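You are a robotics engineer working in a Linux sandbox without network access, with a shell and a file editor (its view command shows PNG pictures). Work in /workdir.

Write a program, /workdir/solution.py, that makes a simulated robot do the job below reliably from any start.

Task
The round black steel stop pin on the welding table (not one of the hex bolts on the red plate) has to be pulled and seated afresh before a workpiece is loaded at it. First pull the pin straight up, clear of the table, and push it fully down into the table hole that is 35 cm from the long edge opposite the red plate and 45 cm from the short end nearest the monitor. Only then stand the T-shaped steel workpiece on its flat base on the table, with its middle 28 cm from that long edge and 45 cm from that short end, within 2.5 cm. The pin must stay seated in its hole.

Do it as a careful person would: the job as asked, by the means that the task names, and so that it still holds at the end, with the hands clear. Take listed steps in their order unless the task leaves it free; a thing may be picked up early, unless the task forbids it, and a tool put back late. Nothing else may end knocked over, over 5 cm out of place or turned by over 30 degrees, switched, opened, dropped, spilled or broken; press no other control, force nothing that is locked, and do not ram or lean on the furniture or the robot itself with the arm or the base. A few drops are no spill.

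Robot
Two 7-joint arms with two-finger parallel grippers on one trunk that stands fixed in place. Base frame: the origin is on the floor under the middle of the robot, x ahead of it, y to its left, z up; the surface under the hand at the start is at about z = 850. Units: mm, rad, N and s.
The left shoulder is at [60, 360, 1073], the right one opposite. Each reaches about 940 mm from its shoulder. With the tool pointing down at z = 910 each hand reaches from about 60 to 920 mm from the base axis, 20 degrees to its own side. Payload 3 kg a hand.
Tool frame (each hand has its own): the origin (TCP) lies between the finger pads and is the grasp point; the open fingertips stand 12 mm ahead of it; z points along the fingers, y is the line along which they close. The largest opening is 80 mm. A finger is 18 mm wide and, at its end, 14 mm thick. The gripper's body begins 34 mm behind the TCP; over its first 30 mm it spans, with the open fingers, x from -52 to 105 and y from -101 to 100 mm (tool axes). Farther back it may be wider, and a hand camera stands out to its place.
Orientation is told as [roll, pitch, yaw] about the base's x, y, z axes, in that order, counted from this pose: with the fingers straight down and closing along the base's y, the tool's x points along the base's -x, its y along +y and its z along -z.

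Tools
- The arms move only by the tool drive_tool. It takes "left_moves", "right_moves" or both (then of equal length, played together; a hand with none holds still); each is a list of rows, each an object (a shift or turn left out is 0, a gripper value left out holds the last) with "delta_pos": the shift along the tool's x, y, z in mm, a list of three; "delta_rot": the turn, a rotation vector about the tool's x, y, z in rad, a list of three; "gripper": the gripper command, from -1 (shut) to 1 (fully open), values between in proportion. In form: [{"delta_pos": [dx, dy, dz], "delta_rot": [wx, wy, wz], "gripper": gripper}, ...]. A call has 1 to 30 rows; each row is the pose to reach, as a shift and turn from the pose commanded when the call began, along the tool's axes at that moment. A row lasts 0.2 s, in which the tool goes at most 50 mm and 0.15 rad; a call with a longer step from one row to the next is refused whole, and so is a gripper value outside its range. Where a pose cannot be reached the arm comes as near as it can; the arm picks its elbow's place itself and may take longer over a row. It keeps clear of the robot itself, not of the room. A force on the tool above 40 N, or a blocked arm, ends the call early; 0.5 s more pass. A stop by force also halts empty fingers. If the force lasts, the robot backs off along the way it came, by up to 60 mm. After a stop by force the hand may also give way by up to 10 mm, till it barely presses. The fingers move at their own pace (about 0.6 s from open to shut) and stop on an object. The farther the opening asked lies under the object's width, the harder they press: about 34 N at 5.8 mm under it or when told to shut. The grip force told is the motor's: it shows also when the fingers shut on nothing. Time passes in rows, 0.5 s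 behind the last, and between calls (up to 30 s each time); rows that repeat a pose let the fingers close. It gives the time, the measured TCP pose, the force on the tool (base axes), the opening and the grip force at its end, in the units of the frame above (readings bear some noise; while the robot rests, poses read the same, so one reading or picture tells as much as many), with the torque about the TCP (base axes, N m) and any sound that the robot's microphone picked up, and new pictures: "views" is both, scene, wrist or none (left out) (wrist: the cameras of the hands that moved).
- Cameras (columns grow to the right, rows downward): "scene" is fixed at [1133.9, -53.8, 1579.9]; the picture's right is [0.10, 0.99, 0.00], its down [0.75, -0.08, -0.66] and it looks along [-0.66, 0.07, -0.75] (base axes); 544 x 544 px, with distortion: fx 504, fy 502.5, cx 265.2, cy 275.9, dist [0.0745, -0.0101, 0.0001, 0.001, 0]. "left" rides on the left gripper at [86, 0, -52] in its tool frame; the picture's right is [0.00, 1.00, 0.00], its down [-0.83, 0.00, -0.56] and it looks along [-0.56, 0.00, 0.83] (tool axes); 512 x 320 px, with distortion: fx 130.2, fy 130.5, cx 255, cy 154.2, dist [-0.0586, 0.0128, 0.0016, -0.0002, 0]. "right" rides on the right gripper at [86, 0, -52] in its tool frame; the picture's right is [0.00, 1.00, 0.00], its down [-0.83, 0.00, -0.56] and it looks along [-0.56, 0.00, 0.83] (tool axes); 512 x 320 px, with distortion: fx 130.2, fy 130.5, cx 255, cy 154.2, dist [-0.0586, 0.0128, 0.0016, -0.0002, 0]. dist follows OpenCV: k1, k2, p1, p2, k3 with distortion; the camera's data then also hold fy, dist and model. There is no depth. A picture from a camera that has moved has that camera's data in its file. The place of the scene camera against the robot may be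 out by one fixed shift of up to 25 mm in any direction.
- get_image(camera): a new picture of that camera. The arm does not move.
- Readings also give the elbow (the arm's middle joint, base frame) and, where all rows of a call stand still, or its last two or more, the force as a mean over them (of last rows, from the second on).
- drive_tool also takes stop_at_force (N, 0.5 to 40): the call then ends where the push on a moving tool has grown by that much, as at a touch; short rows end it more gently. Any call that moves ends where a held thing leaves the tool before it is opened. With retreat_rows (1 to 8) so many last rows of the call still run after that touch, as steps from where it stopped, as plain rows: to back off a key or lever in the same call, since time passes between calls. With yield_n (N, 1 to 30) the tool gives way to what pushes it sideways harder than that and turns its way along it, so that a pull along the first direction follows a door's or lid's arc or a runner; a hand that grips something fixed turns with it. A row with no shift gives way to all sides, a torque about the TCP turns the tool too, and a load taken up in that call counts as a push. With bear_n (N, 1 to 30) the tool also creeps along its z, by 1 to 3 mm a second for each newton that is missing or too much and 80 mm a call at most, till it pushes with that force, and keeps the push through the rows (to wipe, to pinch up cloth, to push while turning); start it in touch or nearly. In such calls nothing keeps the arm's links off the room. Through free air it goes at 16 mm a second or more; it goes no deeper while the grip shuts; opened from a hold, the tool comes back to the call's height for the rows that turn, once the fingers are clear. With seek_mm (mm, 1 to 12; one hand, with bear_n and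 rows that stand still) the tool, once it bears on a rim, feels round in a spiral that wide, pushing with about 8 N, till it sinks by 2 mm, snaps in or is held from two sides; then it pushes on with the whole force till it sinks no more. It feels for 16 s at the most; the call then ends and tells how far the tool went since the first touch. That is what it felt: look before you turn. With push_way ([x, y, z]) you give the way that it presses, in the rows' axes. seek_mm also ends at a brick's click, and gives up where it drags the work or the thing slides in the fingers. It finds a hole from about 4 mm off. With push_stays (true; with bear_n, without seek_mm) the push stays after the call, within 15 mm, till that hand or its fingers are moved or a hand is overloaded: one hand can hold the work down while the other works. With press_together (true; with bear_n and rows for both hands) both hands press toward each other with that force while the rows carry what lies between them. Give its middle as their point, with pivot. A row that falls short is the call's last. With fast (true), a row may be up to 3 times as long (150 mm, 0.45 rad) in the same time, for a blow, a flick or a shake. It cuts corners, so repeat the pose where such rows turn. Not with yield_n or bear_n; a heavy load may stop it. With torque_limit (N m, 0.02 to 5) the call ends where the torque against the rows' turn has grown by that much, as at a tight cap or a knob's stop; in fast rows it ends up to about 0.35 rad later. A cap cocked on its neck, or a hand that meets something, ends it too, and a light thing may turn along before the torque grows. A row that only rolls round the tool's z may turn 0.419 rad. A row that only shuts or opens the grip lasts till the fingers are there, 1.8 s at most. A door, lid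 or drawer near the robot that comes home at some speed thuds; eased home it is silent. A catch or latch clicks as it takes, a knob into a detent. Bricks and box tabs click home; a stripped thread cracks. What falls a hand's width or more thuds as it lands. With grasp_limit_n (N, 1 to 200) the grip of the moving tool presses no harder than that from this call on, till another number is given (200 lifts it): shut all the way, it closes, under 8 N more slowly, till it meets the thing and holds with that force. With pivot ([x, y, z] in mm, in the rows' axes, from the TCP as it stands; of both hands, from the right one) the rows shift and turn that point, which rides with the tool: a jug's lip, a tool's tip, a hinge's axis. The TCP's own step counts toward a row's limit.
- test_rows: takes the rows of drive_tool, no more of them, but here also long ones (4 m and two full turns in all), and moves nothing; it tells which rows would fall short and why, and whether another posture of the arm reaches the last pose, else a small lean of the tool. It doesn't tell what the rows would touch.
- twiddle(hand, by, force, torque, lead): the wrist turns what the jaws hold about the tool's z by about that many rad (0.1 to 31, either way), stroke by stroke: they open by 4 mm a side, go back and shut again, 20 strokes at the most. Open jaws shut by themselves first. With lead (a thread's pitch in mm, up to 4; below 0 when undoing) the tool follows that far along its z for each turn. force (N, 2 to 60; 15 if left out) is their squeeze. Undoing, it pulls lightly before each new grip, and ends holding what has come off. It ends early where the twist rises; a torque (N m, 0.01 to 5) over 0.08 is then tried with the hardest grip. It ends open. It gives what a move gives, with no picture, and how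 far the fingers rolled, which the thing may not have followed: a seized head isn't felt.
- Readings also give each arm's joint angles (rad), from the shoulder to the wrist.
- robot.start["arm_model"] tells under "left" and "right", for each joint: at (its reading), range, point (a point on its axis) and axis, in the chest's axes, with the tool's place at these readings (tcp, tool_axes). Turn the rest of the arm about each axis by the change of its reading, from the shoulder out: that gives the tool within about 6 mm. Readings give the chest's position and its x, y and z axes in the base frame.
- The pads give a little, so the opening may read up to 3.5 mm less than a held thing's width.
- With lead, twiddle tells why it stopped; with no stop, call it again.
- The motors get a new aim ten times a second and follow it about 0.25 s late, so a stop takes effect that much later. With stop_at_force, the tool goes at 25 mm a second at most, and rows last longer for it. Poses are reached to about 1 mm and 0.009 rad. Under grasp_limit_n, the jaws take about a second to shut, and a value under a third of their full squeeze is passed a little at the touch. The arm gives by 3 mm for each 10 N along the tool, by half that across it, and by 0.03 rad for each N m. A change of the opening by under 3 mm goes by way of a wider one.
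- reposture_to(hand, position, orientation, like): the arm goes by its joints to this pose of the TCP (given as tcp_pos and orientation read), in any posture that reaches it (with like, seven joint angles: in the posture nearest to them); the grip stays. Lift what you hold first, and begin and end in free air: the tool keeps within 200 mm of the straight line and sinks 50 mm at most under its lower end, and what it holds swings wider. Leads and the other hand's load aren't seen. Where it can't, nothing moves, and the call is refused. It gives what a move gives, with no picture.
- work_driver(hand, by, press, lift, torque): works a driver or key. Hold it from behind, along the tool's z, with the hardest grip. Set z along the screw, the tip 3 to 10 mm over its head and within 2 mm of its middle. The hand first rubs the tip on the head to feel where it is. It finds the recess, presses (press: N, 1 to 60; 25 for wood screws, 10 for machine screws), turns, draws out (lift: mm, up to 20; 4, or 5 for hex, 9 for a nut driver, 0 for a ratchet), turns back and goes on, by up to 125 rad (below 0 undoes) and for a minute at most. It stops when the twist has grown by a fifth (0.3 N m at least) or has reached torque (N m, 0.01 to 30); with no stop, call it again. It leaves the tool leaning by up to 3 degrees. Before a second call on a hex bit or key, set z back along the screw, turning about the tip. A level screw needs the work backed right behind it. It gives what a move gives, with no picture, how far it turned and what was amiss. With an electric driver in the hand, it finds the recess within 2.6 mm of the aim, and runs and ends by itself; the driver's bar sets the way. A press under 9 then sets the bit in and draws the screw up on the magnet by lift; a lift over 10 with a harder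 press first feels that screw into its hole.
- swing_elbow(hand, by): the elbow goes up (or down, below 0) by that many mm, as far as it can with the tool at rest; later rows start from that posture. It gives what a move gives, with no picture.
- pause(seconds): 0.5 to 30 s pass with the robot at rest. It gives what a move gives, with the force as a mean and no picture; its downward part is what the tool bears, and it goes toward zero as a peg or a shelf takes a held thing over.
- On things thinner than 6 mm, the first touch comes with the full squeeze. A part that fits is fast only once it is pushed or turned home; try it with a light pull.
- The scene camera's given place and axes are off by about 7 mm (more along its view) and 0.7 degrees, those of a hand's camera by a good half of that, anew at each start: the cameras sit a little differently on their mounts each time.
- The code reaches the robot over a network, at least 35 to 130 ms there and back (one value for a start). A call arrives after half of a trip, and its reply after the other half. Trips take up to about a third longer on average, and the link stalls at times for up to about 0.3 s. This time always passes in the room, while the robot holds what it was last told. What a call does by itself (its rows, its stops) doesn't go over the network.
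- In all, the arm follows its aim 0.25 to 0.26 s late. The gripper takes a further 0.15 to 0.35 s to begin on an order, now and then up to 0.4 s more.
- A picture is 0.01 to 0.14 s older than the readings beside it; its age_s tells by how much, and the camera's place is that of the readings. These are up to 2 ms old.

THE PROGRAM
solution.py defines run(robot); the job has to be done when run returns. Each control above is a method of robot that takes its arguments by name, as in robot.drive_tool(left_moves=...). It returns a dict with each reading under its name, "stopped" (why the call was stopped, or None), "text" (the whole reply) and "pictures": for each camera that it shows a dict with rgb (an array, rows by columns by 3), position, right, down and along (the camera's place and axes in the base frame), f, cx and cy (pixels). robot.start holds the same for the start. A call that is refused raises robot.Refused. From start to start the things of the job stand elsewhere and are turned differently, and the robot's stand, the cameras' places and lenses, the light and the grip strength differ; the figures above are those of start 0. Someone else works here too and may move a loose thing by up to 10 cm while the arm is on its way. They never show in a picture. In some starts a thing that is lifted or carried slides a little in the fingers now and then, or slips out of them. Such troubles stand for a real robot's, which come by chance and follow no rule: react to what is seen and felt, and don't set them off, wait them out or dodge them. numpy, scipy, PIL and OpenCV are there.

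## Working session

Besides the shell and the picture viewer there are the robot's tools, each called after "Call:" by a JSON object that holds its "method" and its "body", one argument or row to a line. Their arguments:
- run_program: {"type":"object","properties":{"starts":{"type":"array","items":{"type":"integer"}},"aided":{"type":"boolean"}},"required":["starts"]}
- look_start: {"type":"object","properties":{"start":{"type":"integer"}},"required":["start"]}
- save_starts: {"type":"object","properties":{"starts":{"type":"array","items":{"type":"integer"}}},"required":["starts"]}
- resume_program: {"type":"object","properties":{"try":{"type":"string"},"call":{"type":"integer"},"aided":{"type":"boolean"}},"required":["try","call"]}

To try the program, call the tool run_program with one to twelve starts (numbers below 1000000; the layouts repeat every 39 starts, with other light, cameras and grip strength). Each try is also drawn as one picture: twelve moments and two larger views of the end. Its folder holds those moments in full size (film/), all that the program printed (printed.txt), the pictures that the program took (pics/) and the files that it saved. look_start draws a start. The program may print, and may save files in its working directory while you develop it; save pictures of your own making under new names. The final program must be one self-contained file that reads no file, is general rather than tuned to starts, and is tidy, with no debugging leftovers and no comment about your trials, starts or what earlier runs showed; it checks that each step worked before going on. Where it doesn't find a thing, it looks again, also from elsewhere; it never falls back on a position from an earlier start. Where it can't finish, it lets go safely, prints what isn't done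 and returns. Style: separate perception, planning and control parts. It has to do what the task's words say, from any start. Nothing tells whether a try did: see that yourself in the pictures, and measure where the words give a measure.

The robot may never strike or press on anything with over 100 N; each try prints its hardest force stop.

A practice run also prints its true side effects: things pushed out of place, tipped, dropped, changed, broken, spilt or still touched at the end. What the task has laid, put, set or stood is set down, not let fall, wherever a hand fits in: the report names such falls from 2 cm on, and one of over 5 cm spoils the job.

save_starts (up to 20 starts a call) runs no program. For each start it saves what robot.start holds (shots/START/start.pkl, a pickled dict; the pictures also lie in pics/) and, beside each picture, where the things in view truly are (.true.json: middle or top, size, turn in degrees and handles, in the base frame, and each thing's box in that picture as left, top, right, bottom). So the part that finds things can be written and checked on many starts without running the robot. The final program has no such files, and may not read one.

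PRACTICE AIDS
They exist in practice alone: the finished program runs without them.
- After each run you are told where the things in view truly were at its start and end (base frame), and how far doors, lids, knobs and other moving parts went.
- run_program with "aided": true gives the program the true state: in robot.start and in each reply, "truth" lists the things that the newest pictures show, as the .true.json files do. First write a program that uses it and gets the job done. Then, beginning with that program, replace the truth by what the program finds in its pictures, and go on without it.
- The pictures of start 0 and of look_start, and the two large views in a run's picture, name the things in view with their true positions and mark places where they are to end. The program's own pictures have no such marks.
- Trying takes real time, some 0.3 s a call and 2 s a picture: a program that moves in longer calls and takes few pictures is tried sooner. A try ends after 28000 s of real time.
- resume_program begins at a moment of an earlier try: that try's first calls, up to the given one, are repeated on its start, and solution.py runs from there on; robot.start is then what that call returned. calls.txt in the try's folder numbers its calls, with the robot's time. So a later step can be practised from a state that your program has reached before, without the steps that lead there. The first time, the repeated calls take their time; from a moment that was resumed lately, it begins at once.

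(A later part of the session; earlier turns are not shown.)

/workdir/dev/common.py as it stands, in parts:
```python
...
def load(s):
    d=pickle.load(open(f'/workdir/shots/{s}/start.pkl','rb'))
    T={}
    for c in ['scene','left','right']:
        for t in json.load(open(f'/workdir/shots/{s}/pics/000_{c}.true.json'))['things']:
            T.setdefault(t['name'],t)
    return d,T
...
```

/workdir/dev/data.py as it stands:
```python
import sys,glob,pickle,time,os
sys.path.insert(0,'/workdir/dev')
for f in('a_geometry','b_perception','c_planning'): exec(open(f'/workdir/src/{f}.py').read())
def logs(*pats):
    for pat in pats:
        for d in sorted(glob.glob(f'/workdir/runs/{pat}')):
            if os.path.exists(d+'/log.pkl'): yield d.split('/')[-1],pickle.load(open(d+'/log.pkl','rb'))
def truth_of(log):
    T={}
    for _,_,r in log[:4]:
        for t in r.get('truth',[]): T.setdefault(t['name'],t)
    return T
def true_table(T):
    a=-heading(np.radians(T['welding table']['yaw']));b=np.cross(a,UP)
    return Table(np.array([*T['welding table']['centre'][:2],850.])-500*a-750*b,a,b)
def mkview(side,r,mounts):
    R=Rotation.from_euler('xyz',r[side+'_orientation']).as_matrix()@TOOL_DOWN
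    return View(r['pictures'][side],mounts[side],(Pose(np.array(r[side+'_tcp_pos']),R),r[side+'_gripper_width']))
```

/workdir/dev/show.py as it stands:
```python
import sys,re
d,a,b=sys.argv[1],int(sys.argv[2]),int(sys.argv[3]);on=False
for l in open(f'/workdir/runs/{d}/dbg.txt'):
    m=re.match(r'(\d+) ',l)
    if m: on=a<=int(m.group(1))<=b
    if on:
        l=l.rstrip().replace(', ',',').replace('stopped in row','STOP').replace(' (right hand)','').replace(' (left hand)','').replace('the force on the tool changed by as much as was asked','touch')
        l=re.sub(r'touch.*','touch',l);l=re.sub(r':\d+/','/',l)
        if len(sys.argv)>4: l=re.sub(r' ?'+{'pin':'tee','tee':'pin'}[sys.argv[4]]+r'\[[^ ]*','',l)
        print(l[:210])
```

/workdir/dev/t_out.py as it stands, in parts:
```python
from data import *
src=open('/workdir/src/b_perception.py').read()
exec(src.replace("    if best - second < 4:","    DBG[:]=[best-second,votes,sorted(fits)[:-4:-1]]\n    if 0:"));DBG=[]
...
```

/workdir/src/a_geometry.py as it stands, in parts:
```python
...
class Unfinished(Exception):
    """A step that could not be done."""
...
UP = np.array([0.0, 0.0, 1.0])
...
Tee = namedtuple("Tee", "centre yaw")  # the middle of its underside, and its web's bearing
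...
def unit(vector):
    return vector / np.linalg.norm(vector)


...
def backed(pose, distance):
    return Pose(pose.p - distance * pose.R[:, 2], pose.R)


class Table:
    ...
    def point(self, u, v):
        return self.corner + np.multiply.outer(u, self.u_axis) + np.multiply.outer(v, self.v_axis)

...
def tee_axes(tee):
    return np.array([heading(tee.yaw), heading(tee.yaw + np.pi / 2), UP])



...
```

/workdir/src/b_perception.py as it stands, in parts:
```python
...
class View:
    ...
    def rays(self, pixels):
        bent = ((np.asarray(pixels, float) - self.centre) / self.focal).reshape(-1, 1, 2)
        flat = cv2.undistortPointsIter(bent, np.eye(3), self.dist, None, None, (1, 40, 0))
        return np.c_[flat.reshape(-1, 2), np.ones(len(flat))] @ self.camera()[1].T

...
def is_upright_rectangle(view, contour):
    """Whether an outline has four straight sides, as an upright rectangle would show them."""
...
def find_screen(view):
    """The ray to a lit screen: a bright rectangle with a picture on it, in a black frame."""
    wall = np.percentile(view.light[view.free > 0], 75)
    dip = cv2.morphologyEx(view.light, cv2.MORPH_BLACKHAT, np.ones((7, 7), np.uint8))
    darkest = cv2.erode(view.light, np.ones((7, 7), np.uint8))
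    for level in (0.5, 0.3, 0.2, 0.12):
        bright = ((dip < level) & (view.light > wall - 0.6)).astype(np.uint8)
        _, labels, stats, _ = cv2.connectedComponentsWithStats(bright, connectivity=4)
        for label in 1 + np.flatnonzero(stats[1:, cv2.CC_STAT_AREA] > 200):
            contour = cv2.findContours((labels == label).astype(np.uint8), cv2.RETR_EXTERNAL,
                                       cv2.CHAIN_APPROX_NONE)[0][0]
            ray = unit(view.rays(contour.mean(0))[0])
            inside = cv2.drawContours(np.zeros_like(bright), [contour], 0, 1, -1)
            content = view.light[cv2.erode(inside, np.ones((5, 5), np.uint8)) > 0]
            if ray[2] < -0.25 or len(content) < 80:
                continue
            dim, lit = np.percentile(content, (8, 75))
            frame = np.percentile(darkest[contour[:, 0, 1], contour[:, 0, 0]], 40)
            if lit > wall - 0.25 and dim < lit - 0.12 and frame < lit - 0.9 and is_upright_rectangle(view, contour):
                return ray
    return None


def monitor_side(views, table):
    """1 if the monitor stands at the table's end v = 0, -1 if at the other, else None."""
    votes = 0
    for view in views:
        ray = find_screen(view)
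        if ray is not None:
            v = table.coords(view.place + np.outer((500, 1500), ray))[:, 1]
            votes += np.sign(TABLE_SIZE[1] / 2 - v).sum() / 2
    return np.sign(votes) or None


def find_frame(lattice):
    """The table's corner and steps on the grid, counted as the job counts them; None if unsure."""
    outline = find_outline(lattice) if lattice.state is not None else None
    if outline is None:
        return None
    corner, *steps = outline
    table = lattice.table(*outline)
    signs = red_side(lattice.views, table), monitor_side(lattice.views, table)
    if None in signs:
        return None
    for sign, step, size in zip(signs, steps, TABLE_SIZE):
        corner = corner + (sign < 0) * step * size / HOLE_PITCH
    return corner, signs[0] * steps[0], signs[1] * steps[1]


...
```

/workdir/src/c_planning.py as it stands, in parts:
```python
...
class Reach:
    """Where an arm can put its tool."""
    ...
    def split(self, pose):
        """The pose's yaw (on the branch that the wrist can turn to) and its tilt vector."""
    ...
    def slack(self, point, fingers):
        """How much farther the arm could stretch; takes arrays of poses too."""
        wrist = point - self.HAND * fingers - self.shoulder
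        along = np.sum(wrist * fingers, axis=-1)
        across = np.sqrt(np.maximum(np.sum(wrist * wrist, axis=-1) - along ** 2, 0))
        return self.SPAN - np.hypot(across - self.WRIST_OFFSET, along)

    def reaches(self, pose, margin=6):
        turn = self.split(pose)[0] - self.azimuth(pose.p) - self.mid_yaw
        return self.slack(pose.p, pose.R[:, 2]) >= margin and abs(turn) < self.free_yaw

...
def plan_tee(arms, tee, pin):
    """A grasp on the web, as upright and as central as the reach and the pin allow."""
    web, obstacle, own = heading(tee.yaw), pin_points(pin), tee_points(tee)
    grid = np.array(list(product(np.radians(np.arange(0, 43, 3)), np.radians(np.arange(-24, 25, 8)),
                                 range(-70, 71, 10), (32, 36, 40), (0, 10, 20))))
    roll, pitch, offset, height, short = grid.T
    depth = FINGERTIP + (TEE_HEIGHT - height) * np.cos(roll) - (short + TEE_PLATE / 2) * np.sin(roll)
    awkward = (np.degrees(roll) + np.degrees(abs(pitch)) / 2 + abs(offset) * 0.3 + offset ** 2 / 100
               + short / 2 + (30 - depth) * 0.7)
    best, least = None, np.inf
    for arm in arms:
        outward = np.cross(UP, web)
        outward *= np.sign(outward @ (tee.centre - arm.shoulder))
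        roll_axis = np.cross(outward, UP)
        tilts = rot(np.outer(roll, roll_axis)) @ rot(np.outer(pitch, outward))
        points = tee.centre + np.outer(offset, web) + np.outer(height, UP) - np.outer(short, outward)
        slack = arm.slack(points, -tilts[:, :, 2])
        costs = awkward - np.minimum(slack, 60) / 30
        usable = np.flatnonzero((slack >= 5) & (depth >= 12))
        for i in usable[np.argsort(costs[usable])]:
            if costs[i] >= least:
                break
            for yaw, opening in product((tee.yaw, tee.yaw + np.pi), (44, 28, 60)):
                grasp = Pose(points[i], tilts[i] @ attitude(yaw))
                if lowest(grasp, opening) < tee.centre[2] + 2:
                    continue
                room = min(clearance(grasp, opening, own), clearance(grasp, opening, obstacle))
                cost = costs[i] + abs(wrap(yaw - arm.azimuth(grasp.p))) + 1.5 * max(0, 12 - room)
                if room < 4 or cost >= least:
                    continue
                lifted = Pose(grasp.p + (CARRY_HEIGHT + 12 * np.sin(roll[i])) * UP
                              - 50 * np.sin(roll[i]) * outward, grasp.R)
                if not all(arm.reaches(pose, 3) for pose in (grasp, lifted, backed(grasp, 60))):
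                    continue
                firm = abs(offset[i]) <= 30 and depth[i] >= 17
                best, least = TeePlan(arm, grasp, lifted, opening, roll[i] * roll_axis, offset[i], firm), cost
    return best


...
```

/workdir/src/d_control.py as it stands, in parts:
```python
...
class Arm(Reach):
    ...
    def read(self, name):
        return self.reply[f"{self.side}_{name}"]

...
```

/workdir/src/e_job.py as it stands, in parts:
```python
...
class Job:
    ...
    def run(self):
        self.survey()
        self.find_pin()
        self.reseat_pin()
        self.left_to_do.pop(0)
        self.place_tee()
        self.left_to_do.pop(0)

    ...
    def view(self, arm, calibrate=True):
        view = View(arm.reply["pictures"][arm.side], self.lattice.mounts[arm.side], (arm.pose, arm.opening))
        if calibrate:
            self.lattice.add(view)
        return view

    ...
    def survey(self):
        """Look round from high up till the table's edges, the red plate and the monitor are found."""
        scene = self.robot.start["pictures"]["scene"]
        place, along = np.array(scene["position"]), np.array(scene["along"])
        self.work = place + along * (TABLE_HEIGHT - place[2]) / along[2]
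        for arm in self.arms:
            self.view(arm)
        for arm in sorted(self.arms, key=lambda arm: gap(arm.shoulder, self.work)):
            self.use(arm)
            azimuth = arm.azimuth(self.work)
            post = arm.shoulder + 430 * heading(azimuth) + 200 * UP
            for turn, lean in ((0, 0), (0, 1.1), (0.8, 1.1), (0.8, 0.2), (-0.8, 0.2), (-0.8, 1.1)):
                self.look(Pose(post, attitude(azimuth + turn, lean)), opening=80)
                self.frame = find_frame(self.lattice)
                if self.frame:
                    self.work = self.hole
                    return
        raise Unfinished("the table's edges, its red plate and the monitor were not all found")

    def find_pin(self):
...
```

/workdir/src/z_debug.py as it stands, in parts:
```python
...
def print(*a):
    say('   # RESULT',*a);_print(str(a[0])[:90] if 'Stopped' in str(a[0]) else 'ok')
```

View /workdir/pics/s.png

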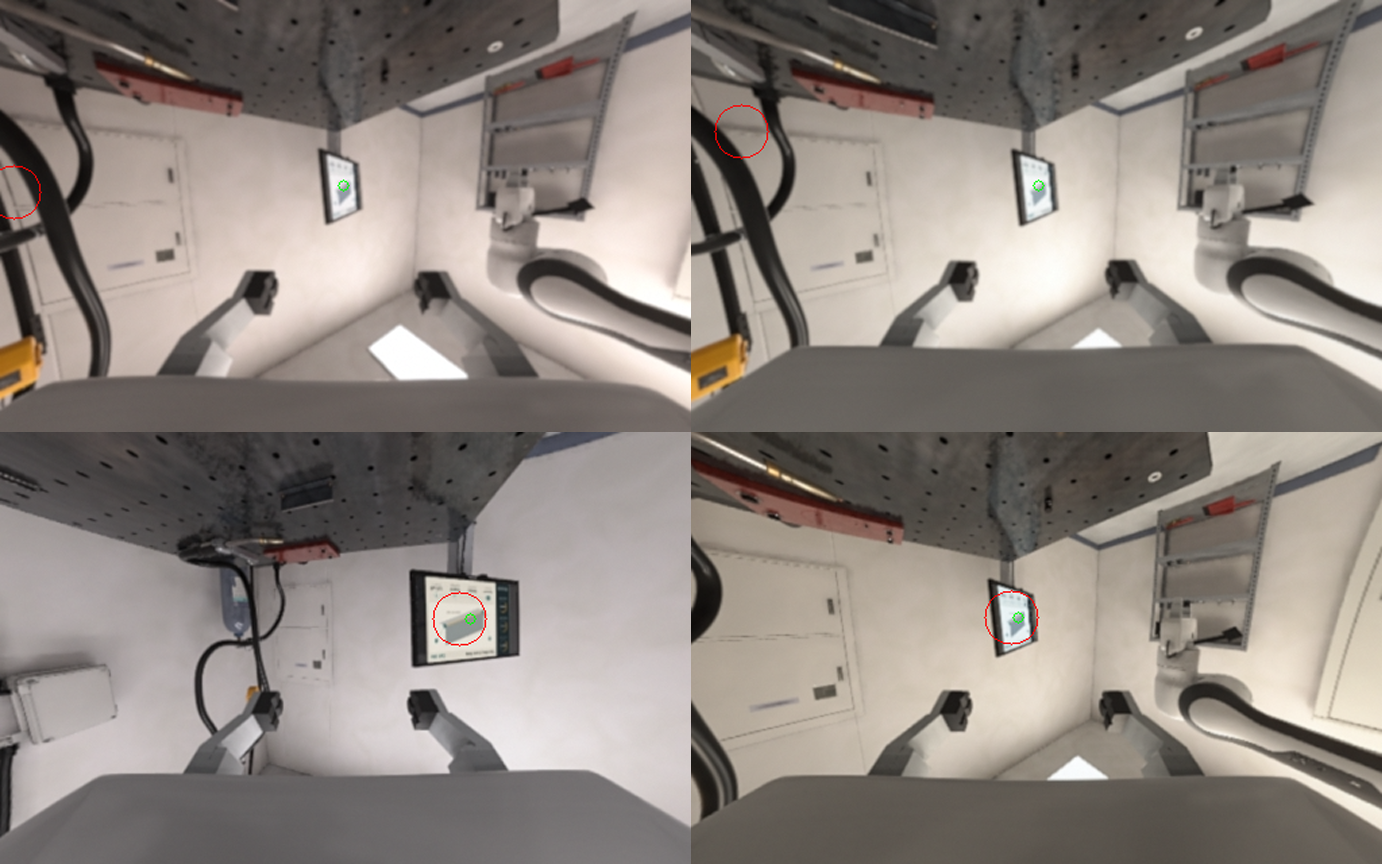

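```bash
cd /workdir/dev && cat > t_mon2.py <<'EOF'
from data import *
cv2.setNumThreads(1)
def cands(view):
    wall = np.percentile(view.light[view.free > 0], 75)
    dip = cv2.morphologyEx(view.light, cv2.MORPH_BLACKHAT, np.ones((7, 7), np.uint8))
    darkest = cv2.erode(view.light, np.ones((7, 7), np.uint8))
    for level in (0.5, 0.3, 0.2, 0.12):
        bright = ((dip < level) & (view.light > wall - 0.6)).astype(np.uint8)
        _, labels, stats, _ = cv2.connectedComponentsWithStats(bright, connectivity=4)
        for label in 1 + np.flatnonzero(stats[1:, cv2.CC_STAT_AREA] > 120):
            contour = cv2.findContours((labels == label).astype(np.uint8), cv2.RETR_EXTERNAL,cv2.CHAIN_APPROX_NONE)[0][0]
            ray = unit(view.rays(contour.mean(0))[0])
            inside = cv2.drawContours(np.zeros_like(bright), [contour], 0, 1, -1)
            content = view.light[cv2.erode(inside, np.ones((5, 5), np.uint8)) > 0]
            if ray[2] < -0.3 or len(content) < 40: continue
            dim, lit = np.percentile(content, (8, 75))
            fr = np.percentile(darkest[contour[:, 0, 1], contour[:, 0, 0]], (40,70,90))
            x,y,w,h=stats[label,:4];border=x==0 or y==0 or x+w==512 or y+h==320
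            if lit>wall-0.35 and fr[0]<lit-0.7: yield ray,level,len(content),lit-wall,lit-dim,*(lit-fr),border,is_upright_rectangle(view,contour)
rows=[];nv=0
for name,log in logs(*sys.argv[1:]):
    T=truth_of(log)
    if 'welding table' not in T: continue
    tb=true_table(T);mounts={s:np.zeros(6) for s in('left','right')}
    for n,(side,tag,r) in enumerate([('left','start',log[0][2]),('right','start',log[0][2])]+log[1:5]):
        if side not in r['pictures']: continue
        v=mkview(side,r,mounts);m=unit(tb.point(1027,-85)+369*UP-v.place);lean=v.axes[2,2]>-0.3
        rows.append((name,n,side,lean,[(np.degrees(np.arccos(c[0]@m)),*c[1:]) for c in cands(v)]))
pickle.dump(rows,open('mon.pkl','wb'))
EOF
OMP_NUM_THREADS=1 python t_mon2.py '01[2-9]*' '02*' && python - <<'EOF'
import pickle,numpy as np
np.set_printoptions(precision=2,suppress=True,linewidth=200)
rows=pickle.load(open('/workdir/dev/mon.pkl','rb'))
print(len(rows),sum(r[3] for r in rows))
print('false with rect:')
for r in rows:
    for c in r[4]:
        if c[0]>9 and c[-1] and c[4]>0.06: print(r[:4],np.array(c,float))
T=np.array([max([c for c in r[4] if c[0]<9 and c[-1]],key=lambda c:c[6]) for r in rows if r[3] and any(c[0]<9 and c[-1] for c in r[4])],float)
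print('true',len(T));print(np.percentile(T,(0,5,25,50,100),axis=0))
for r in rows:
    if r[3] and not any(c[0]<9 and c[-1] for c in r[4]): print('miss',r[:3],[np.array(c,float) for c in r[4] if c[0]<9][:2])
EOF
```

```text
342 56
false with rect:
('012_start16', 3, 'left', np.True_) [ 57.43   0.2  279.    -0.28   0.13   2.12   1.91   1.5    0.     1.  ]
('012_start16', 3, 'left', np.True_) [ 57.4    0.12 263.    -0.28   0.12   2.11   2.     1.48   0.     1.  ]
('013_start48', 3, 'left', np.True_) [ 60.18   0.3  298.    -0.27   0.15   1.67   1.45   1.03   0.     1.  ]
('013_start48', 3, 'left', np.True_) [ 60.19   0.2  293.    -0.27   0.15   1.67   1.46   1.02   0.     1.  ]
('013_start48', 3, 'left', np.True_) [ 60.24   0.12 278.    -0.27   0.15   1.67   1.46   1.02   0.     1.  ]
('013_start58', 3, 'left', np.True_) [ 58.69   0.2  416.    -0.3    0.3    1.88   1.66   1.11   0.     1.  ]
('013_start68', 3, 'left', np.True_) [   12.5      0.5  23002.       0.2      0.41     2.02     0.43     0.05     1.       1.  ]
('013_start68', 3, 'left', np.True_) [   12.5      0.3  22987.       0.2      0.41     2.02     0.43     0.05     1.       1.  ]
('013_start68', 3, 'left', np.True_) [   12.5      0.2  22982.       0.2      0.41     2.02     0.43     0.05     1.       1.  ]
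('013_start68', 3, 'left', np.True_) [   11.8      0.12 22633.       0.2      0.41     1.97     0.42     0.05     1.       1.  ]
('013_start73', 3, 'right', np.True_) [ 63.77   0.12 472.     0.04   0.06   1.57   1.53   0.76   0.     1.  ]
('016_start79', 3, 'left', np.True_) [ 58.7    0.5  316.    -0.3    0.1    1.36   0.93   0.79   0.     1.  ]
('016_start79', 3, 'left', np.True_) [ 58.7    0.3  315.    -0.3    0.1    1.36   0.93   0.79   0.     1.  ]
('016_start79', 3, 'left', np.True_) [ 58.75   0.2  300.    -0.3    0.1    1.36   0.93   0.79   0.     1.  ]
('016_start85', 3, 'left', np.True_) [  16.44    0.5  4185.     -0.1     0.21    1.32    0.56    0.02    1.      1.  ]
('016_start85', 3, 'left', np.True_) [ 59.78   0.5  307.    -0.29   0.13   2.01   1.82   1.18   0.     1.  ]
('016_start85', 3, 'left', np.True_) [  16.45    0.3  4184.     -0.1     0.21    1.32    0.56    0.02    1.      1.  ]
('016_start85', 3, 'left', np.True_) [ 59.8    0.3  303.    -0.29   0.13   2.01   1.82   1.17   0.     1.  ]
('016_start85', 3, 'left', np.True_) [  16.45    0.2  4179.     -0.1     0.21    1.32    0.56    0.02    1.      1.  ]
('016_start85', 3, 'left', np.True_) [ 59.79   0.2  302.    -0.29   0.13   2.01   1.82   1.16   0.     1.  ]
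('016_start85', 3, 'left', np.True_) [  16.45    0.12 4158.     -0.11    0.2     1.27    0.55    0.02    1.      1.  ]
('016_start85', 3, 'left', np.True_) [ 59.82   0.12 289.    -0.29   0.13   2.01   1.82   1.16   0.     1.  ]
('017_start79', 3, 'left', np.True_) [ 58.73   0.5  308.    -0.31   0.11   1.27   0.9    0.76   0.     1.  ]
('017_start79', 3, 'left', np.True_) [ 58.73   0.3  307.    -0.31   0.11   1.27   0.9    0.76   0.     1.  ]
('017_start79', 3, 'left', np.True_) [ 58.76   0.2  299.    -0.31   0.11   1.27   0.9    0.76   0.     1.  ]
('017_start97', 3, 'left', np.True_) [ 58.19   0.5  329.    -0.33   0.1    1.91   1.59   1.12   0.     1.  ]
('017_start97', 3, 'left', np.True_) [ 58.19   0.3  328.    -0.33   0.1    1.91   1.59   1.12   0.     1.  ]
('017_start97', 3, 'left', np.True_) [ 58.23   0.2  320.    -0.34   0.1    1.91   1.58   1.11   0.     1.  ]
('017_start97', 3, 'left', np.True_) [ 58.26   0.12 309.    -0.34   0.1    1.91   1.58   1.11   0.     1.  ]
('019_start118', 3, 'left', np.True_) [ 58.73   0.12 302.    -0.31   0.1    1.7    1.4    0.94   0.     1.  ]
('019_start119', 3, 'left', np.True_) [  16.28    0.5  2193.     -0.05    0.29    1.55    0.55    0.02    1.      1.  ]
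('019_start119', 3, 'left', np.True_) [ 59.83   0.5  296.    -0.33   0.13   1.93   1.64   1.15   0.     1.  ]
('019_start119', 3, 'left', np.True_) [  16.28    0.3  2192.     -0.05    0.29    1.55    0.55    0.02    1.      1.  ]
('019_start119', 3, 'left', np.True_) [ 59.83   0.3  296.    -0.33   0.13   1.93   1.64   1.15   0.     1.  ]
('019_start119', 3, 'left', np.True_) [  16.28    0.2  2189.     -0.05    0.29    1.55    0.55    0.02    1.      1.  ]
('019_start119', 3, 'left', np.True_) [ 59.84   0.2  293.    -0.33   0.13   1.93   1.64   1.15   0.     1.  ]
('019_start119', 3, 'left', np.True_) [  16.28    0.12 2184.     -0.05    0.29    1.55    0.55    0.02    1.      1.  ]
('019_start124', 3, 'left', np.True_) [  17.32    0.5  5688.     -0.19    0.07    1.22    0.06    0.02    1.      1.  ]
('019_start124', 3, 'left', np.True_) [ 59.64   0.5  318.    -0.35   0.15   1.94   1.55   1.07   0.     1.  ]
('019_start124', 3, 'left', np.True_) [  17.32    0.3  5687.     -0.19    0.07    1.22    0.06    0.02    1.      1.  ]
('019_start124', 3, 'left', np.True_) [ 59.64   0.3  317.    -0.35   0.15   1.94   1.55   1.07   0.     1.  ]
('019_start124', 3, 'left', np.True_) [  17.32    0.2  5685.     -0.19    0.07    1.22    0.06    0.02    1.      1.  ]
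('019_start124', 3, 'left', np.True_) [ 59.65   0.2  312.    -0.35   0.15   1.94   1.55   1.07   0.     1.  ]
('019_start124', 3, 'left', np.True_) [  17.32    0.12 5666.     -0.19    0.07    1.22    0.06    0.02    1.      1.  ]
('019_start124', 3, 'left', np.True_) [ 59.65   0.12 302.    -0.35   0.15   1.94   1.56   1.06   0.     1.  ]
('019_start126', 4, 'left', np.False_) [ 78.25   0.12 259.     0.42   0.16   1.47   0.72   0.31   0.     1.  ]
('019_start128', 3, 'left', np.True_) [  15.83    0.5  2679.     -0.1     0.25    1.61    0.41    0.02    1.      1.  ]
('019_start128', 3, 'left', np.True_) [  15.83    0.3  2679.     -0.1     0.25    1.61    0.41    0.02    1.      1.  ]
('019_start128', 3, 'left', np.True_) [ 59.11   0.3  299.    -0.33   0.14   1.95   1.68   1.1    0.     1.  ]
('019_start128', 3, 'left', np.True_) [  15.86    0.2  2672.     -0.1     0.25    1.61    0.35    0.02    1.      1.  ]
('019_start128', 3, 'left', np.True_) [ 59.11   0.2  298.    -0.33   0.14   1.95   1.67   1.09   0.     1.  ]
('019_start128', 3, 'left', np.True_) [  15.86    0.12 2660.     -0.1     0.25    1.59    0.35    0.02    1.      1.  ]
('019_start128', 3, 'left', np.True_) [ 59.15   0.12 287.    -0.33   0.13   1.9    1.65   1.07   0.     1.  ]
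('020_start129', 3, 'left', np.True_) [ 57.12   0.5  277.    -0.28   0.13   2.03   1.66   1.15   0.     1.  ]
('020_start129', 3, 'left', np.True_) [ 57.12   0.3  273.    -0.29   0.13   2.03   1.69   1.14   0.     1.  ]
('020_start129', 3, 'left', np.True_) [ 57.12   0.2  268.    -0.29   0.13   2.03   1.68   1.14   0.     1.  ]
('020_start129', 3, 'left', np.True_) [ 57.13   0.12 253.    -0.29   0.13   2.03   1.68   1.14   0.     1.  ]
('020_start130', 3, 'left', np.True_) [ 59.77   0.5  360.    -0.32   0.13   1.62   1.52   0.94   0.     1.  ]
('020_start130', 3, 'left', np.True_) [ 59.77   0.3  360.    -0.32   0.13   1.62   1.52   0.94   0.     1.  ]
('020_start130', 3, 'left', np.True_) [ 59.8    0.2  352.    -0.33   0.12   1.62   1.51   0.94   0.     1.  ]
('020_start132', 3, 'left', np.True_) [ 58.34   0.12 287.    -0.32   0.1    1.6    1.46   0.96   0.     1.  ]
('020_start134', 2, 'right', np.False_) [ 66.47   0.5  755.    -0.19   0.17   1.26   0.52   0.18   1.     1.  ]
('020_start134', 2, 'right', np.False_) [ 66.47   0.3  755.    -0.19   0.17   1.26   0.52   0.18   1.     1.  ]
('020_start134', 2, 'right', np.False_) [ 66.47   0.2  755.    -0.19   0.17   1.26   0.52   0.18   1.     1.  ]
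('020_start134', 3, 'right', np.True_) [ 62.64   0.5  689.    -0.18   0.21   1.46   1.31   0.34   1.     1.  ]
('020_start134', 3, 'right', np.True_) [ 62.64   0.3  685.    -0.18   0.21   1.46   1.31   0.34   1.     1.  ]
('020_start134', 3, 'right', np.True_) [ 62.69   0.2  520.    -0.17   0.14   1.47   0.39   0.35   1.     1.  ]
('020_start137', 3, 'right', np.True_) [  60.88    0.5  2215.     -0.2     0.23    1.67    1.36    0.85    1.      1.  ]
('020_start137', 3, 'right', np.True_) [  60.88    0.3  2215.     -0.2     0.23    1.67    1.36    0.85    1.      1.  ]
('020_start137', 3, 'right', np.True_) [  60.88    0.2  2197.     -0.2     0.22    1.67    1.36    0.85    1.      1.  ]
('020_start137', 3, 'right', np.True_) [  61.25    0.12 2065.     -0.2     0.19    1.6     0.97    0.33    1.      1.  ]
('020_start139', 3, 'left', np.True_) [  14.8     0.5  2157.     -0.2     0.24    1.71    0.48    0.03    1.      1.  ]
('020_start139', 3, 'left', np.True_) [ 59.56   0.5  287.    -0.3    0.15   2.16   1.8    1.44   0.     1.  ]
('020_start139', 3, 'left', np.True_) [  14.8     0.3  2157.     -0.2     0.24    1.71    0.48    0.03    1.      1.  ]
('020_start139', 3, 'left', np.True_) [ 59.56   0.3  287.    -0.3    0.15   2.16   1.8    1.44   0.     1.  ]
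('020_start139', 3, 'left', np.True_) [  14.8     0.2  2156.     -0.2     0.24    1.71    0.48    0.03    1.      1.  ]
('020_start139', 3, 'left', np.True_) [ 59.56   0.2  287.    -0.3    0.15   2.16   1.8    1.44   0.     1.  ]
('020_start139', 3, 'left', np.True_) [  14.78    0.12 2146.     -0.2     0.24    1.71    0.48    0.03    1.      1.  ]
('020_start139', 3, 'left', np.True_) [ 59.57   0.12 278.    -0.3    0.16   2.16   1.81   1.45   0.     1.  ]
true 54
[[   0.3     0.12  445.      0.      0.16    1.29    1.17    0.03    0.      1.  ]
 [   0.81    0.3   522.3     0.14    0.32    1.36    1.24    0.47    0.      1.  ]
 [   1.51    0.5  1128.      0.19    0.39    1.61    1.45    1.04    0.      1.  ]
 [   1.86    0.5  3031.      0.22    0.41    1.75    1.61    1.35    0.      1.  ]
 [   5.9     0.5  8768.      0.32    0.44    2.48    2.09    1.74    1.      1.  ]]
miss ('013_start44', 3, 'right') []
miss ('013_start68', 3, 'left') []
```

```bash
cd /workdir && python - <<'EOF'
import glob,re,numpy as np
seen=set()
for f in sorted(glob.glob('runs/*/dbg.txt')):
    last=None
    for l in open(f):
        m=re.search(r'tee\[(-?\d+), (-?\d+), (\d+)\],([-\d.]+)',l);w=re.search(r' w ([\d.]+)',l);z=re.search(r'\[([-\d.]+), ([-\d.]+), ([\d.]+)\]',l)
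        if not m: continue
        p=np.array([float(m.group(i)) for i in(1,2,4)])
        if last is not None and np.linalg.norm(p[:2]-last[:2])>25 and float(w.group(1))>27 and lw>27:
            D=lambda q:min(np.hypot(q[0]-60,q[1]-s) for s in(360,-360))
            print(f.split('/')[1],last[:2],p[:2]-last[:2],'turn %.0f'%((p[2]-last[2]+180)%360-180),'reach %.0f->%.0f'%(D(last),D(p)),'t',l.split()[3])
        last=p;lw=float(w.group(1))
EOF
```

```text
012_start16 [929. -88.] [-39. -35.] turn -4 reach 911->863 t 94.3
012_start16 [ 890. -123.] [-23. -20.] turn 0 reach 863->836 t 95.1
012_start7 [724. -45.] [-24. -50.] turn 3 reach 735->693 t 25.7
013_start58 [790.  -8.] [-47.  44.] turn -2 reach 810->756 t 18.4
016_start107 [ 797. -118.] [ 25. -62.] turn 1 reach 776->783 t 151.9
017_start81 [935.  48.] [13. 87.] turn 0 reach 929->916 t 132.7
017_start94 [929. -88.] [-21.  62.] turn -4 reach 911->911 t 128.8
019_start120 [919.  48.] [-39. -49.] turn -1 reach 914->895 t 112.9
019_start121 [ 707. -188.] [-64.  23.] turn 3 reach 669->615 t 127.5
019_start126 [898. -32.] [ 0. 65.] turn -1 reach 900->900 t 122.1
019_start128 [ 732. -120.] [-49.  63.] turn 0 reach 714->693 t 126.7
020_start129 [ 747. -125.] [-13.  72.] turn 1 reach 726->741 t 128.8
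020_start130 [ 936. -131.] [18. 55.] turn 3 reach 905->938 t 129.5
020_start135 [ 713. -273.] [83. 46.] turn 0 reach 659->748 t 128.8
```

```bash
cd /workdir && python - <<'EOF'
p='src/b_perception.py';s=open(p).read()
s=s.replace("frame = np.percentile(darkest[contour[:, 0, 1], contour[:, 0, 0]], 40)","frame = np.percentile(darkest[contour[:, 0, 1], contour[:, 0, 0]], 70)")
s=s.replace("if lit > wall - 0.25 and dim < lit - 0.12 and frame < lit - 0.9 and","if lit > wall - 0.05 and dim < lit - 0.2 and frame < lit - 1 and")
s=s.replace('''def monitor_side(views, table):
    """1 if the monitor stands at the table's end v = 0, -1 if at the other, else None."""''','''def monitor_side(views, table, sightings):
    """1 if so many views show the monitor at the table's end v = 0, -1 if at the other, else None."""''')
s=s.replace("    return np.sign(votes) or None\n","    return np.sign(votes) if abs(votes) >= sightings else None\n")
s=s.replace("def find_frame(lattice):","def find_frame(lattice, sightings):").replace("monitor_side(lattice.views, table)","monitor_side(lattice.views, table, sightings)")
open(p,'w').write(s)
p='src/e_job.py';s=open(p).read()
s=s.replace("((0, 0), (0, 1.1), (0.8, 1.1), (0.8, 0.2), (-0.8, 0.2), (-0.8, 1.1))","((0, 0), (0, 1.1), (0.5, 1.1), (0.8, 0.2), (-0.8, 0.2), (-0.6, 1.1))")
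s=s.replace('''                self.frame = find_frame(self.lattice)
                if self.frame:
                    self.work = self.hole
                    return
        raise Unfinished("the table's edges, its red plate and the monitor were not all found")
''','''                self.frame = find_frame(self.lattice, sightings=2)
                if self.frame:
                    return
        self.frame = find_frame(self.lattice, sightings=1)
        if not self.frame:
            raise Unfinished("the table's edges, its red plate and the monitor were not all found")
''')
s=s.replace("        self.survey()\n","        self.survey()\n        self.work = self.hole\n")
open(p,'w').write(s)
p='src/c_planning.py';s=open(p).read()
s=s.replace('''range(-70, 71, 10), (32, 36, 40), (0, 10, 20))))''','''range(-76, 77, 4), (32, 36, 40, 44), (0, 10, 15, 20, 25))))''')
s=s.replace("(slack >= 5) & (depth >= 12)","(slack >= 3) & (depth >= 6)")
s=s.replace("+ short / 2 + (30 - depth) * 0.7)","+ short / 2 + (30 - depth) * 0.7 + 5 * np.maximum(12 - depth, 0))")
s=s.replace("product((tee.yaw, tee.yaw + np.pi), (44, 28, 60))","product((tee.yaw, tee.yaw + np.pi), (44, 28, 60, 70))")
s=s.replace("if not all(arm.reaches(pose, 3) for pose in (grasp, lifted, backed(grasp, 60))):","if not all(arm.reaches(pose, 2) for pose in (grasp, lifted, backed(grasp, 60))):")
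open(p,'w').write(s)
EOF
cat > dev/t_reach.py <<'EOF'
from data import *
S=pickle.load(open('../shots/0/start.pkl','rb'));arms=[Reach(S,s) for s in('left','right')]
print([(a.mid_yaw,a.free_yaw,a.shoulder) for a in arms])
for y in(-76,-200,-360):
    for D in range(900,970,10):
        x=60+np.sqrt(D*D-(y+360)**2);t=time.time();tee=Tee(np.array([x,y,850.]),np.radians(92));p=plan_tee(arms,tee,np.array([750,50,850.]))
        if not p: print(y,D,None);break
        loc=tee_axes(tee)@(p.grasp.p-tee.centre);r=np.linalg.norm(p.roll);depth=12+(50-loc[2])*np.cos(r)-(abs(loc[1])+3)*np.sin(r)
        print(y,D,'roll %.0f lean %.0f'%(np.degrees(r),np.degrees(np.arccos(-p.grasp.R[2,2]))),loc.round(),'open',p.opening,'depth %.0f'%depth,'slack %.0f'%p.arm.slack(p.grasp.p,p.grasp.R[:,2]),'%.1fs'%(time.time()-t))
EOF
cd dev; python t_reach.py
```

```text
[(np.float64(-0.7854000000000001), np.float64(2.46234), array([  60. ,  360.1, 1072.9])), (np.float64(0.7854000000000001), np.float64(2.46234), array([  60. , -359.9, 1072.9]))]
-76 900 roll 30 lean 30 [ 0. 10. 36.] open 60 depth 18 slack 3 0.4s
-76 910 roll 33 lean 33 [-12.  10.  40.] open 70 depth 13 slack 3 0.4s
-76 920 roll 36 lean 37 [-12.  10.  40.] open 60 depth 12 slack 3 0.3s
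-76 930 roll 36 lean 37 [-32.  15.  40.] open 60 depth 10 slack 3 0.5s
-76 940 roll 36 lean 37 [-56.  20.  40.] open 60 depth 7 slack 3 0.4s
-76 950 None
-200 900 roll 27 lean 27 [ 0. 15. 36.] open 70 depth 16 slack 5 0.2s
-200 910 roll 33 lean 33 [-4. 10. 40.] open 70 depth 13 slack 3 0.2s
-200 920 roll 39 lean 39 [-4. 10. 40.] open 60 depth 12 slack 4 0.3s
-200 930 roll 39 lean 39 [-40.  15.  40.] open 60 depth 8 slack 3 0.5s
-200 940 None
-360 900 roll 27 lean 27 [ 0. 15. 36.] open 70 depth 16 slack 5 0.2s
-360 910 roll 33 lean 33 [-0. 10. 40.] open 70 depth 13 slack 4 0.2s
-360 920 roll 39 lean 39 [-0. 10. 40.] open 60 depth 12 slack 4 0.3s
-360 930 None
```

```bash
cd /workdir && python - <<'EOF'
import glob,re,numpy as np
for f in sorted(glob.glob('runs/*/dbg.txt')):
    last={}
    for l in open(f):
        if not re.match(r'\d+ ',l): continue
        z=re.search(r'\[([-\d.]+), ([-\d.]+), ([\d.]+)\]',l);w=re.search(r' w ([\d.]+) ([\d.]+)',l)
        if not z or not w: continue
        tcp=np.array([float(z.group(i)) for i in(1,2,3)]);W=float(w.group(1))
        for k,lo,hi in(('pin',21,31),('tee',3,12)):
            m=re.search(k+r'\[(-?\d+), (-?\d+), (\d+)\]',l)
            if not m: continue
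            d=np.linalg.norm(tcp-[float(m.group(i)) for i in(1,2,3)])
            if lo<W<hi and d<70:
                if k in last and abs(d-last[k])>4: print(f.split('/')[1],k,l.split()[0],l.split()[2][-30:],'%.0f->%.0f'%(last[k],d),'w',W,w.group(2))
                last[k]=d
            else: last.pop(k,None)
EOF
```

```text
013_start72 tee 61 run:590/run/bring 7->35 w 5.7 37.2
017_start83 tee 52 run:908/place_tee/move_tee 7->28 w 7.5 0.1
017_start83 tee 65 run:908/place_tee/move_tee 8->25 w 5.9 37.0
018_start83 pin 17 reseat_pin:1081/carry_pin/feel 13->30 w 24.4 37.0
018_start83 tee 49 run:916/place_tee/move_tee 9->27 w 7.9 0.4
018_start83 tee 62 run:916/place_tee/move_tee 6->25 w 9.9 0.0
019_start122 tee 54 run:916/place_tee/move_tee 8->25 w 8.1 0.0
019_start128 tee 60 ace_tee:1161/move_tee/lift_tee 7->26 w 5.8 23.4
020_start133 tee 53 run:916/place_tee/move_tee 24->49 w 6.3 0.0
```

```bash
cd /workdir && python dev/show.py 018_start83 13 38 pin | cut -c1-170; python dev/show.py 019_start118 49 53 tee;  python dev/show.py 020_start133 50 57 tee; python dev/show.py 019_start128 58 63 tee;  ls runs/018_start83/pics | grep png | tr '\n' ' '
```

```text
13 r g/feel_pin_top/travel 43.7 [201.6,-800.8,929.4] [0.002,0.002,-1.705] F [0.6,-0.2,-0.9] w 0.2 28.4 | pin[200,-800,855],90.0,0 |
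   # feel_pin_top 898.4
14 r grasp_pin/settle/travel 45.3 [201.5,-801.0,909.0] [0.0,0.005,-1.705] F [0.0,-0.1,-0.5] w 44.0 0.1 | pin[200,-800,855],90.0,0 |
15 r reseat_pin/grasp_pin/feel 48.6 [200.7,-800.9,868.1] [0.0,0.007,-1.705] F [-0.3,-0.3,0.0] w 44.0 0.1 | pin[200,-800,855],90.0,0 |
16 r reseat_pin/grasp_pin/grip 50.6 [200.4,-800.8,868.2] [0.0,0.005,-1.705] F [-0.7,0.1,0.3] w 24.4 37.1 | pin[200,-800,855],90.0,0 |
17 r reseat_pin/carry_pin/feel 52.9 [200.5,-801.7,912.1] [0.0,0.005,-1.705] F [-0.4,0.5,-1.6] w 24.4 37.0 | pin[200,-801,882],95.0,1 |
18 r carry_pin/look/travel 54.1 [200.4,-801.6,912.6] [0.0,0.005,-1.705] F [0.3,0.0,-1.5] w 24.4 36.6 | pin[200,-801,883],95.0,1 |
19 r reseat_pin/carry_pin/feel 60.9 [51.7,-800.8,912.1] [0.002,-0.002,-1.705] F [-0.2,-0.1,-2.2] w 24.4 36.7 | pin[52,-800,882],95.0,1 |
20 r reseat_pin/carry_pin/feel 63.4 [1.8,-800.5,912.6] [0.0,-0.002,-1.705] F [1.2,-0.3,-1.7] w 24.4 36.8 | pin[2,-800,883],95.0,1 |
21 r carry_pin/settle/travel 64.2 [1.9,-800.4,911.9] [0.0,-0.002,-1.705] F [-0.1,0.1,-1.9] w 24.4 36.7 | pin[2,-800,882],95.0,1 |
22 r carry_pin/look/travel 65.3 [1.9,-800.4,912.0] [0.0,-0.002,-1.705] F [0.2,0.2,-1.9] w 24.4 36.7 | pin[2,-800,882],95.0,1 |
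23 r carry_pin/enter/feel 66.6 [1.0,-800.4,911.0] [0.0,-0.002,-1.705] F [0.1,-0.9,-0.3] w 24.4 36.6 | pin[1,-800,881],95.0,1 | STOP 3: touch
24 r enter/hook/travel 67.6 [0.2,-800.8,917.4] [0.0,-0.002,-1.705] F [0.3,-0.4,-1.5] w 24.4 37.1 | pin[0,-800,887],95.0,1 |
25 r hook/settle/travel 68.9 [11.8,-802.9,915.4] [-0.251,-0.002,-1.7] F [0.5,-0.1,-1.9] w 24.4 36.9 | pin[5,-801,887],95.0,15 |
26 r carry_pin/enter/hook 70.1 [12.0,-803.2,914.4] [-0.26,-0.002,-1.7] F [-0.1,0.1,-1.9] w 24.4 36.8 | pin[4,-801,886],95.0,15 |
27 r enter/hook/feel 72.1 [12.4,-803.7,907.6] [-0.262,-0.002,-1.7] F [-0.7,0.3,-0.3] w 24.4 37.6 | pin[5,-802,879],95.0,15 | STOP 7: touch
28 r carry_pin/enter/hook 75.7 [17.1,-803.5,906.0] [-0.295,0.0,-1.702] F [-1.9,0.7,3.0] w 24.4 37.0 | pin[9,-802,878],94.0,17 |
29 r carry_pin/enter/straighten 76.8 [12.2,-803.0,907.9] [-0.192,-0.002,-1.702] F [-1.1,1.4,4.6] w 24.4 36.7 | pin[6,-801,879],95.0,12 |
30 r carry_pin/enter/straighten 78.0 [8.5,-802.6,908.1] [-0.129,0.003,-1.702] F [-2.5,0.3,2.9] w 24.4 37.3 | pin[5,-801,879],95.0,8 |
31 r carry_pin/enter/straighten 79.1 [5.9,-802.7,907.7] [-0.082,0.007,-1.7] F [-2.7,2.1,2.7] w 24.4 36.9 | pin[3,-801,878],95.0,6 |
32 r carry_pin/enter/straighten 80.3 [3.0,-801.8,906.3] [-0.037,-0.002,-1.7] F [0.7,0.2,-0.4] w 24.4 37.0 | pin[2,-801,877],95.0,3 |
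33 r carry_pin/enter/straighten 81.4 [0.1,-800.1,904.8] [0.009,-0.002,-1.704] F [1.3,-1.9,-2.0] w 24.4 37.3 | pin[0,-800,875],95.0,0 |
34 r carry_pin/enter/straighten 82.6 [0.3,-800.4,903.4] [0.007,0.0,-1.704] F [0.8,-0.7,-1.8] w 24.4 37.2 | pin[0,-800,874],95.0,0 |
35 r reseat_pin/push_home/feel 88.1 [0.2,-800.7,884.7] [0.007,0.002,-1.703] F [-0.2,0.5,-0.6] w 24.4 36.9 | pin[0,-800,855],95.0,0 | STOP 24: touch
36 r reseat_pin/release/grip 89.7 [0.2,-800.7,884.7] [0.007,0.002,-1.703] F [-0.1,0.3,0.1] w 44.3 0.0 | pin[0,-800,855],95.0,0 |
37 r release/rise/travel 90.6 [-0.6,-799.0,930.0] [0.006,0.001,-1.703] F [-1.2,-0.4,0.0] w 44.3 0.1 | pin[0,-800,855],95.0,0 |
38 r feel_pin_top/settle/travel 92.3 [1.6,-801.6,929.8] [0.002,0.003,-1.702] F [0.1,0.2,0.2] w 0.0 25.4 | pin[0,-800,855],95.0,0 |
49 r move_tee/lift_tee/grip 123.5 [829.2,-29.6,886.7] [-0.199,0.0,1.592] F [-1.0,-0.5,3.6] w 6.2 20.7 | tee[831,-31,878],-179.0,11 |
50 r place_tee/move_tee/lift_tee 125.9 [820.2,-30.3,902.8] [-0.204,0.0,1.59] F [-0.1,-0.1,-6.5] w 6.2 20.9 | tee[822,-32,894],-179.0,12 |
51 r run/place_tee/move_tee 129.6 [833.7,-95.3,902.9] [-0.117,0.002,1.578] F [-0.8,-0.5,-0.3] w 12.1 0.0 | tee[837,-98,875],-180.0,0 | STOP 16: touch
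52 r move_tee/set_down_tee/feel 131.9 [833.3,-95.4,903.5] [-0.107,-0.003,1.58] F [-0.5,0.3,0.1] w 6.3 20.6 | tee[835,-98,876],-180.0,3 | STOP 8: touch
53 r set_down_tee/release/grip 133.4 [833.1,-95.7,903.1] [-0.113,0.0,1.578] F [-0.1,-0.2,0.4] w 36.3 0.1 | tee[836,-98,875],-180.0,0 |
50 r move_tee/lift_tee/feel 136.1 [918.8,-97.8,891.0] [-0.578,-0.117,1.644] F [-0.7,0.0,0.6] w 60.0 0.0 | tee[929,-88,875],180.0,0 |
51 r move_tee/lift_tee/grip 137.8 [918.6,-97.0,900.1] [-0.581,-0.117,1.645] F [-3.0,-0.2,7.5] w 5.7 39.2 | tee[930,-88,882],180.0,33 |
52 r place_tee/move_tee/lift_tee 140.8 [891.4,-99.3,914.4] [-0.574,-0.118,1.644] F [0.1,0.2,-6.8] w 5.7 39.0 | tee[903,-90,896],180.0,33 |
53 r run/place_tee/move_tee 142.2 [881.7,-103.9,916.3] [-0.506,-0.126,1.635] F [-1.2,-0.1,-0.3] w 6.3 0.0 | tee[906,-95,875],-176.0,0 | STOP 4: touch
54 r move_tee/set_down_tee/feel 148.8 [880.6,-104.6,885.1] [-0.496,-0.126,1.634] F [0.0,-0.1,-0.8] w 0.1 27.8 | tee[906,-95,875],-176.0,0 |
55 r move_tee/set_down_tee/feel 151.8 [881.3,-105.0,873.7] [-0.495,-0.125,1.635] F [-0.4,-1.1,-0.1] w 0.1 28.0 | tee[906,-95,875],-176.0,0 |
56 r set_down_tee/release/grip 153.6 [882.2,-105.3,876.8] [-0.499,-0.124,1.635] F [1.3,-0.3,2.9] w 35.2 0.0 | tee[920,-95,875],-175.0,0 |
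57 r release/rise/travel 155.2 [881.0,-104.0,979.3] [-0.496,-0.124,1.634] F [0.0,0.3,-1.1] w 36.0 0.1 | tee[920,-95,875],-175.0,0 |
58 l move_tee/lift_tee/feel 149.3 [682.3,-58.9,881.2] [0.005,0.0,-1.562] F [-0.7,-0.3,-0.5] w 44.4 0.0 | tee[683,-57,875],-180.0,0 |
59 l move_tee/lift_tee/grip 151.2 [682.4,-58.7,881.4] [0.002,0.0,-1.562] F [0.6,-0.1,0.0] w 5.9 22.6 | tee[682,-57,875],-179.0,0 |
60 l place_tee/move_tee/lift_tee 153.4 [682.7,-58.4,901.4] [0.003,-0.002,-1.562] F [0.7,-0.6,2.1] w 5.8 23.4 | tee[682,-57,875],-179.0,0 |
61 l lift_tee/set_down_tee/feel 155.1 [682.6,-58.4,901.4] [0.003,0.0,-1.562] F [0.3,-0.9,1.4] w 5.8 23.0 | tee[682,-57,875],-179.0,0 | STOP 5: touch
62 l set_down_tee/release/grip 156.7 [682.6,-58.4,901.4] [0.003,0.0,-1.562] F [0.2,0.0,0.3] w 35.9 0.0 | tee[682,-57,875],-179.0,0 |
63 l release/rise/travel 158.1 [683.0,-58.6,982.2] [0.003,0.0,-1.56] F [-0.6,0.4,0.2] w 35.9 0.1 | tee[682,-57,875],-179.0,0 |
000_left.png 000_right.png 000_scene.png 002_right.png 004_right.png 005_right.png 007_right.png 008_right.png 010_right.png 011_right.png 025_right.png 030_right.png 057_right.png 058_right.png 070_right.png 071_right.png 087_right.png 088_right.png 101_right.png 
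```

```bash
cd /workdir/dev && cat > t_held.py <<'EOF'
from data import *
tiles=[]
for name,log in logs(*sys.argv[1:]):
    for side,tag,r in log:
        if 'carry_pin' in tag:
            im=r['pictures'][side]['rgb'][70:270,195:315,::-1];im=cv2.resize((255*(im/255.)**0.6).astype(np.uint8),None,fx=1.5,fy=1.5,interpolation=cv2.INTER_CUBIC)
            cv2.putText(im,name[9:],(3,295),0,.6,(0,200,0),2);tiles.append(im)
tiles=tiles[:24]
while len(tiles)%8: tiles.append(tiles[0]*0)
cv2.imwrite('/workdir/pics/s.png',np.vstack([np.hstack(tiles[i:i+8]) for i in range(0,len(tiles),8)]))
EOF
python t_held.py '018*' '019_start11*' '019_start12[01]' && echo ok
```

```text
ok
```

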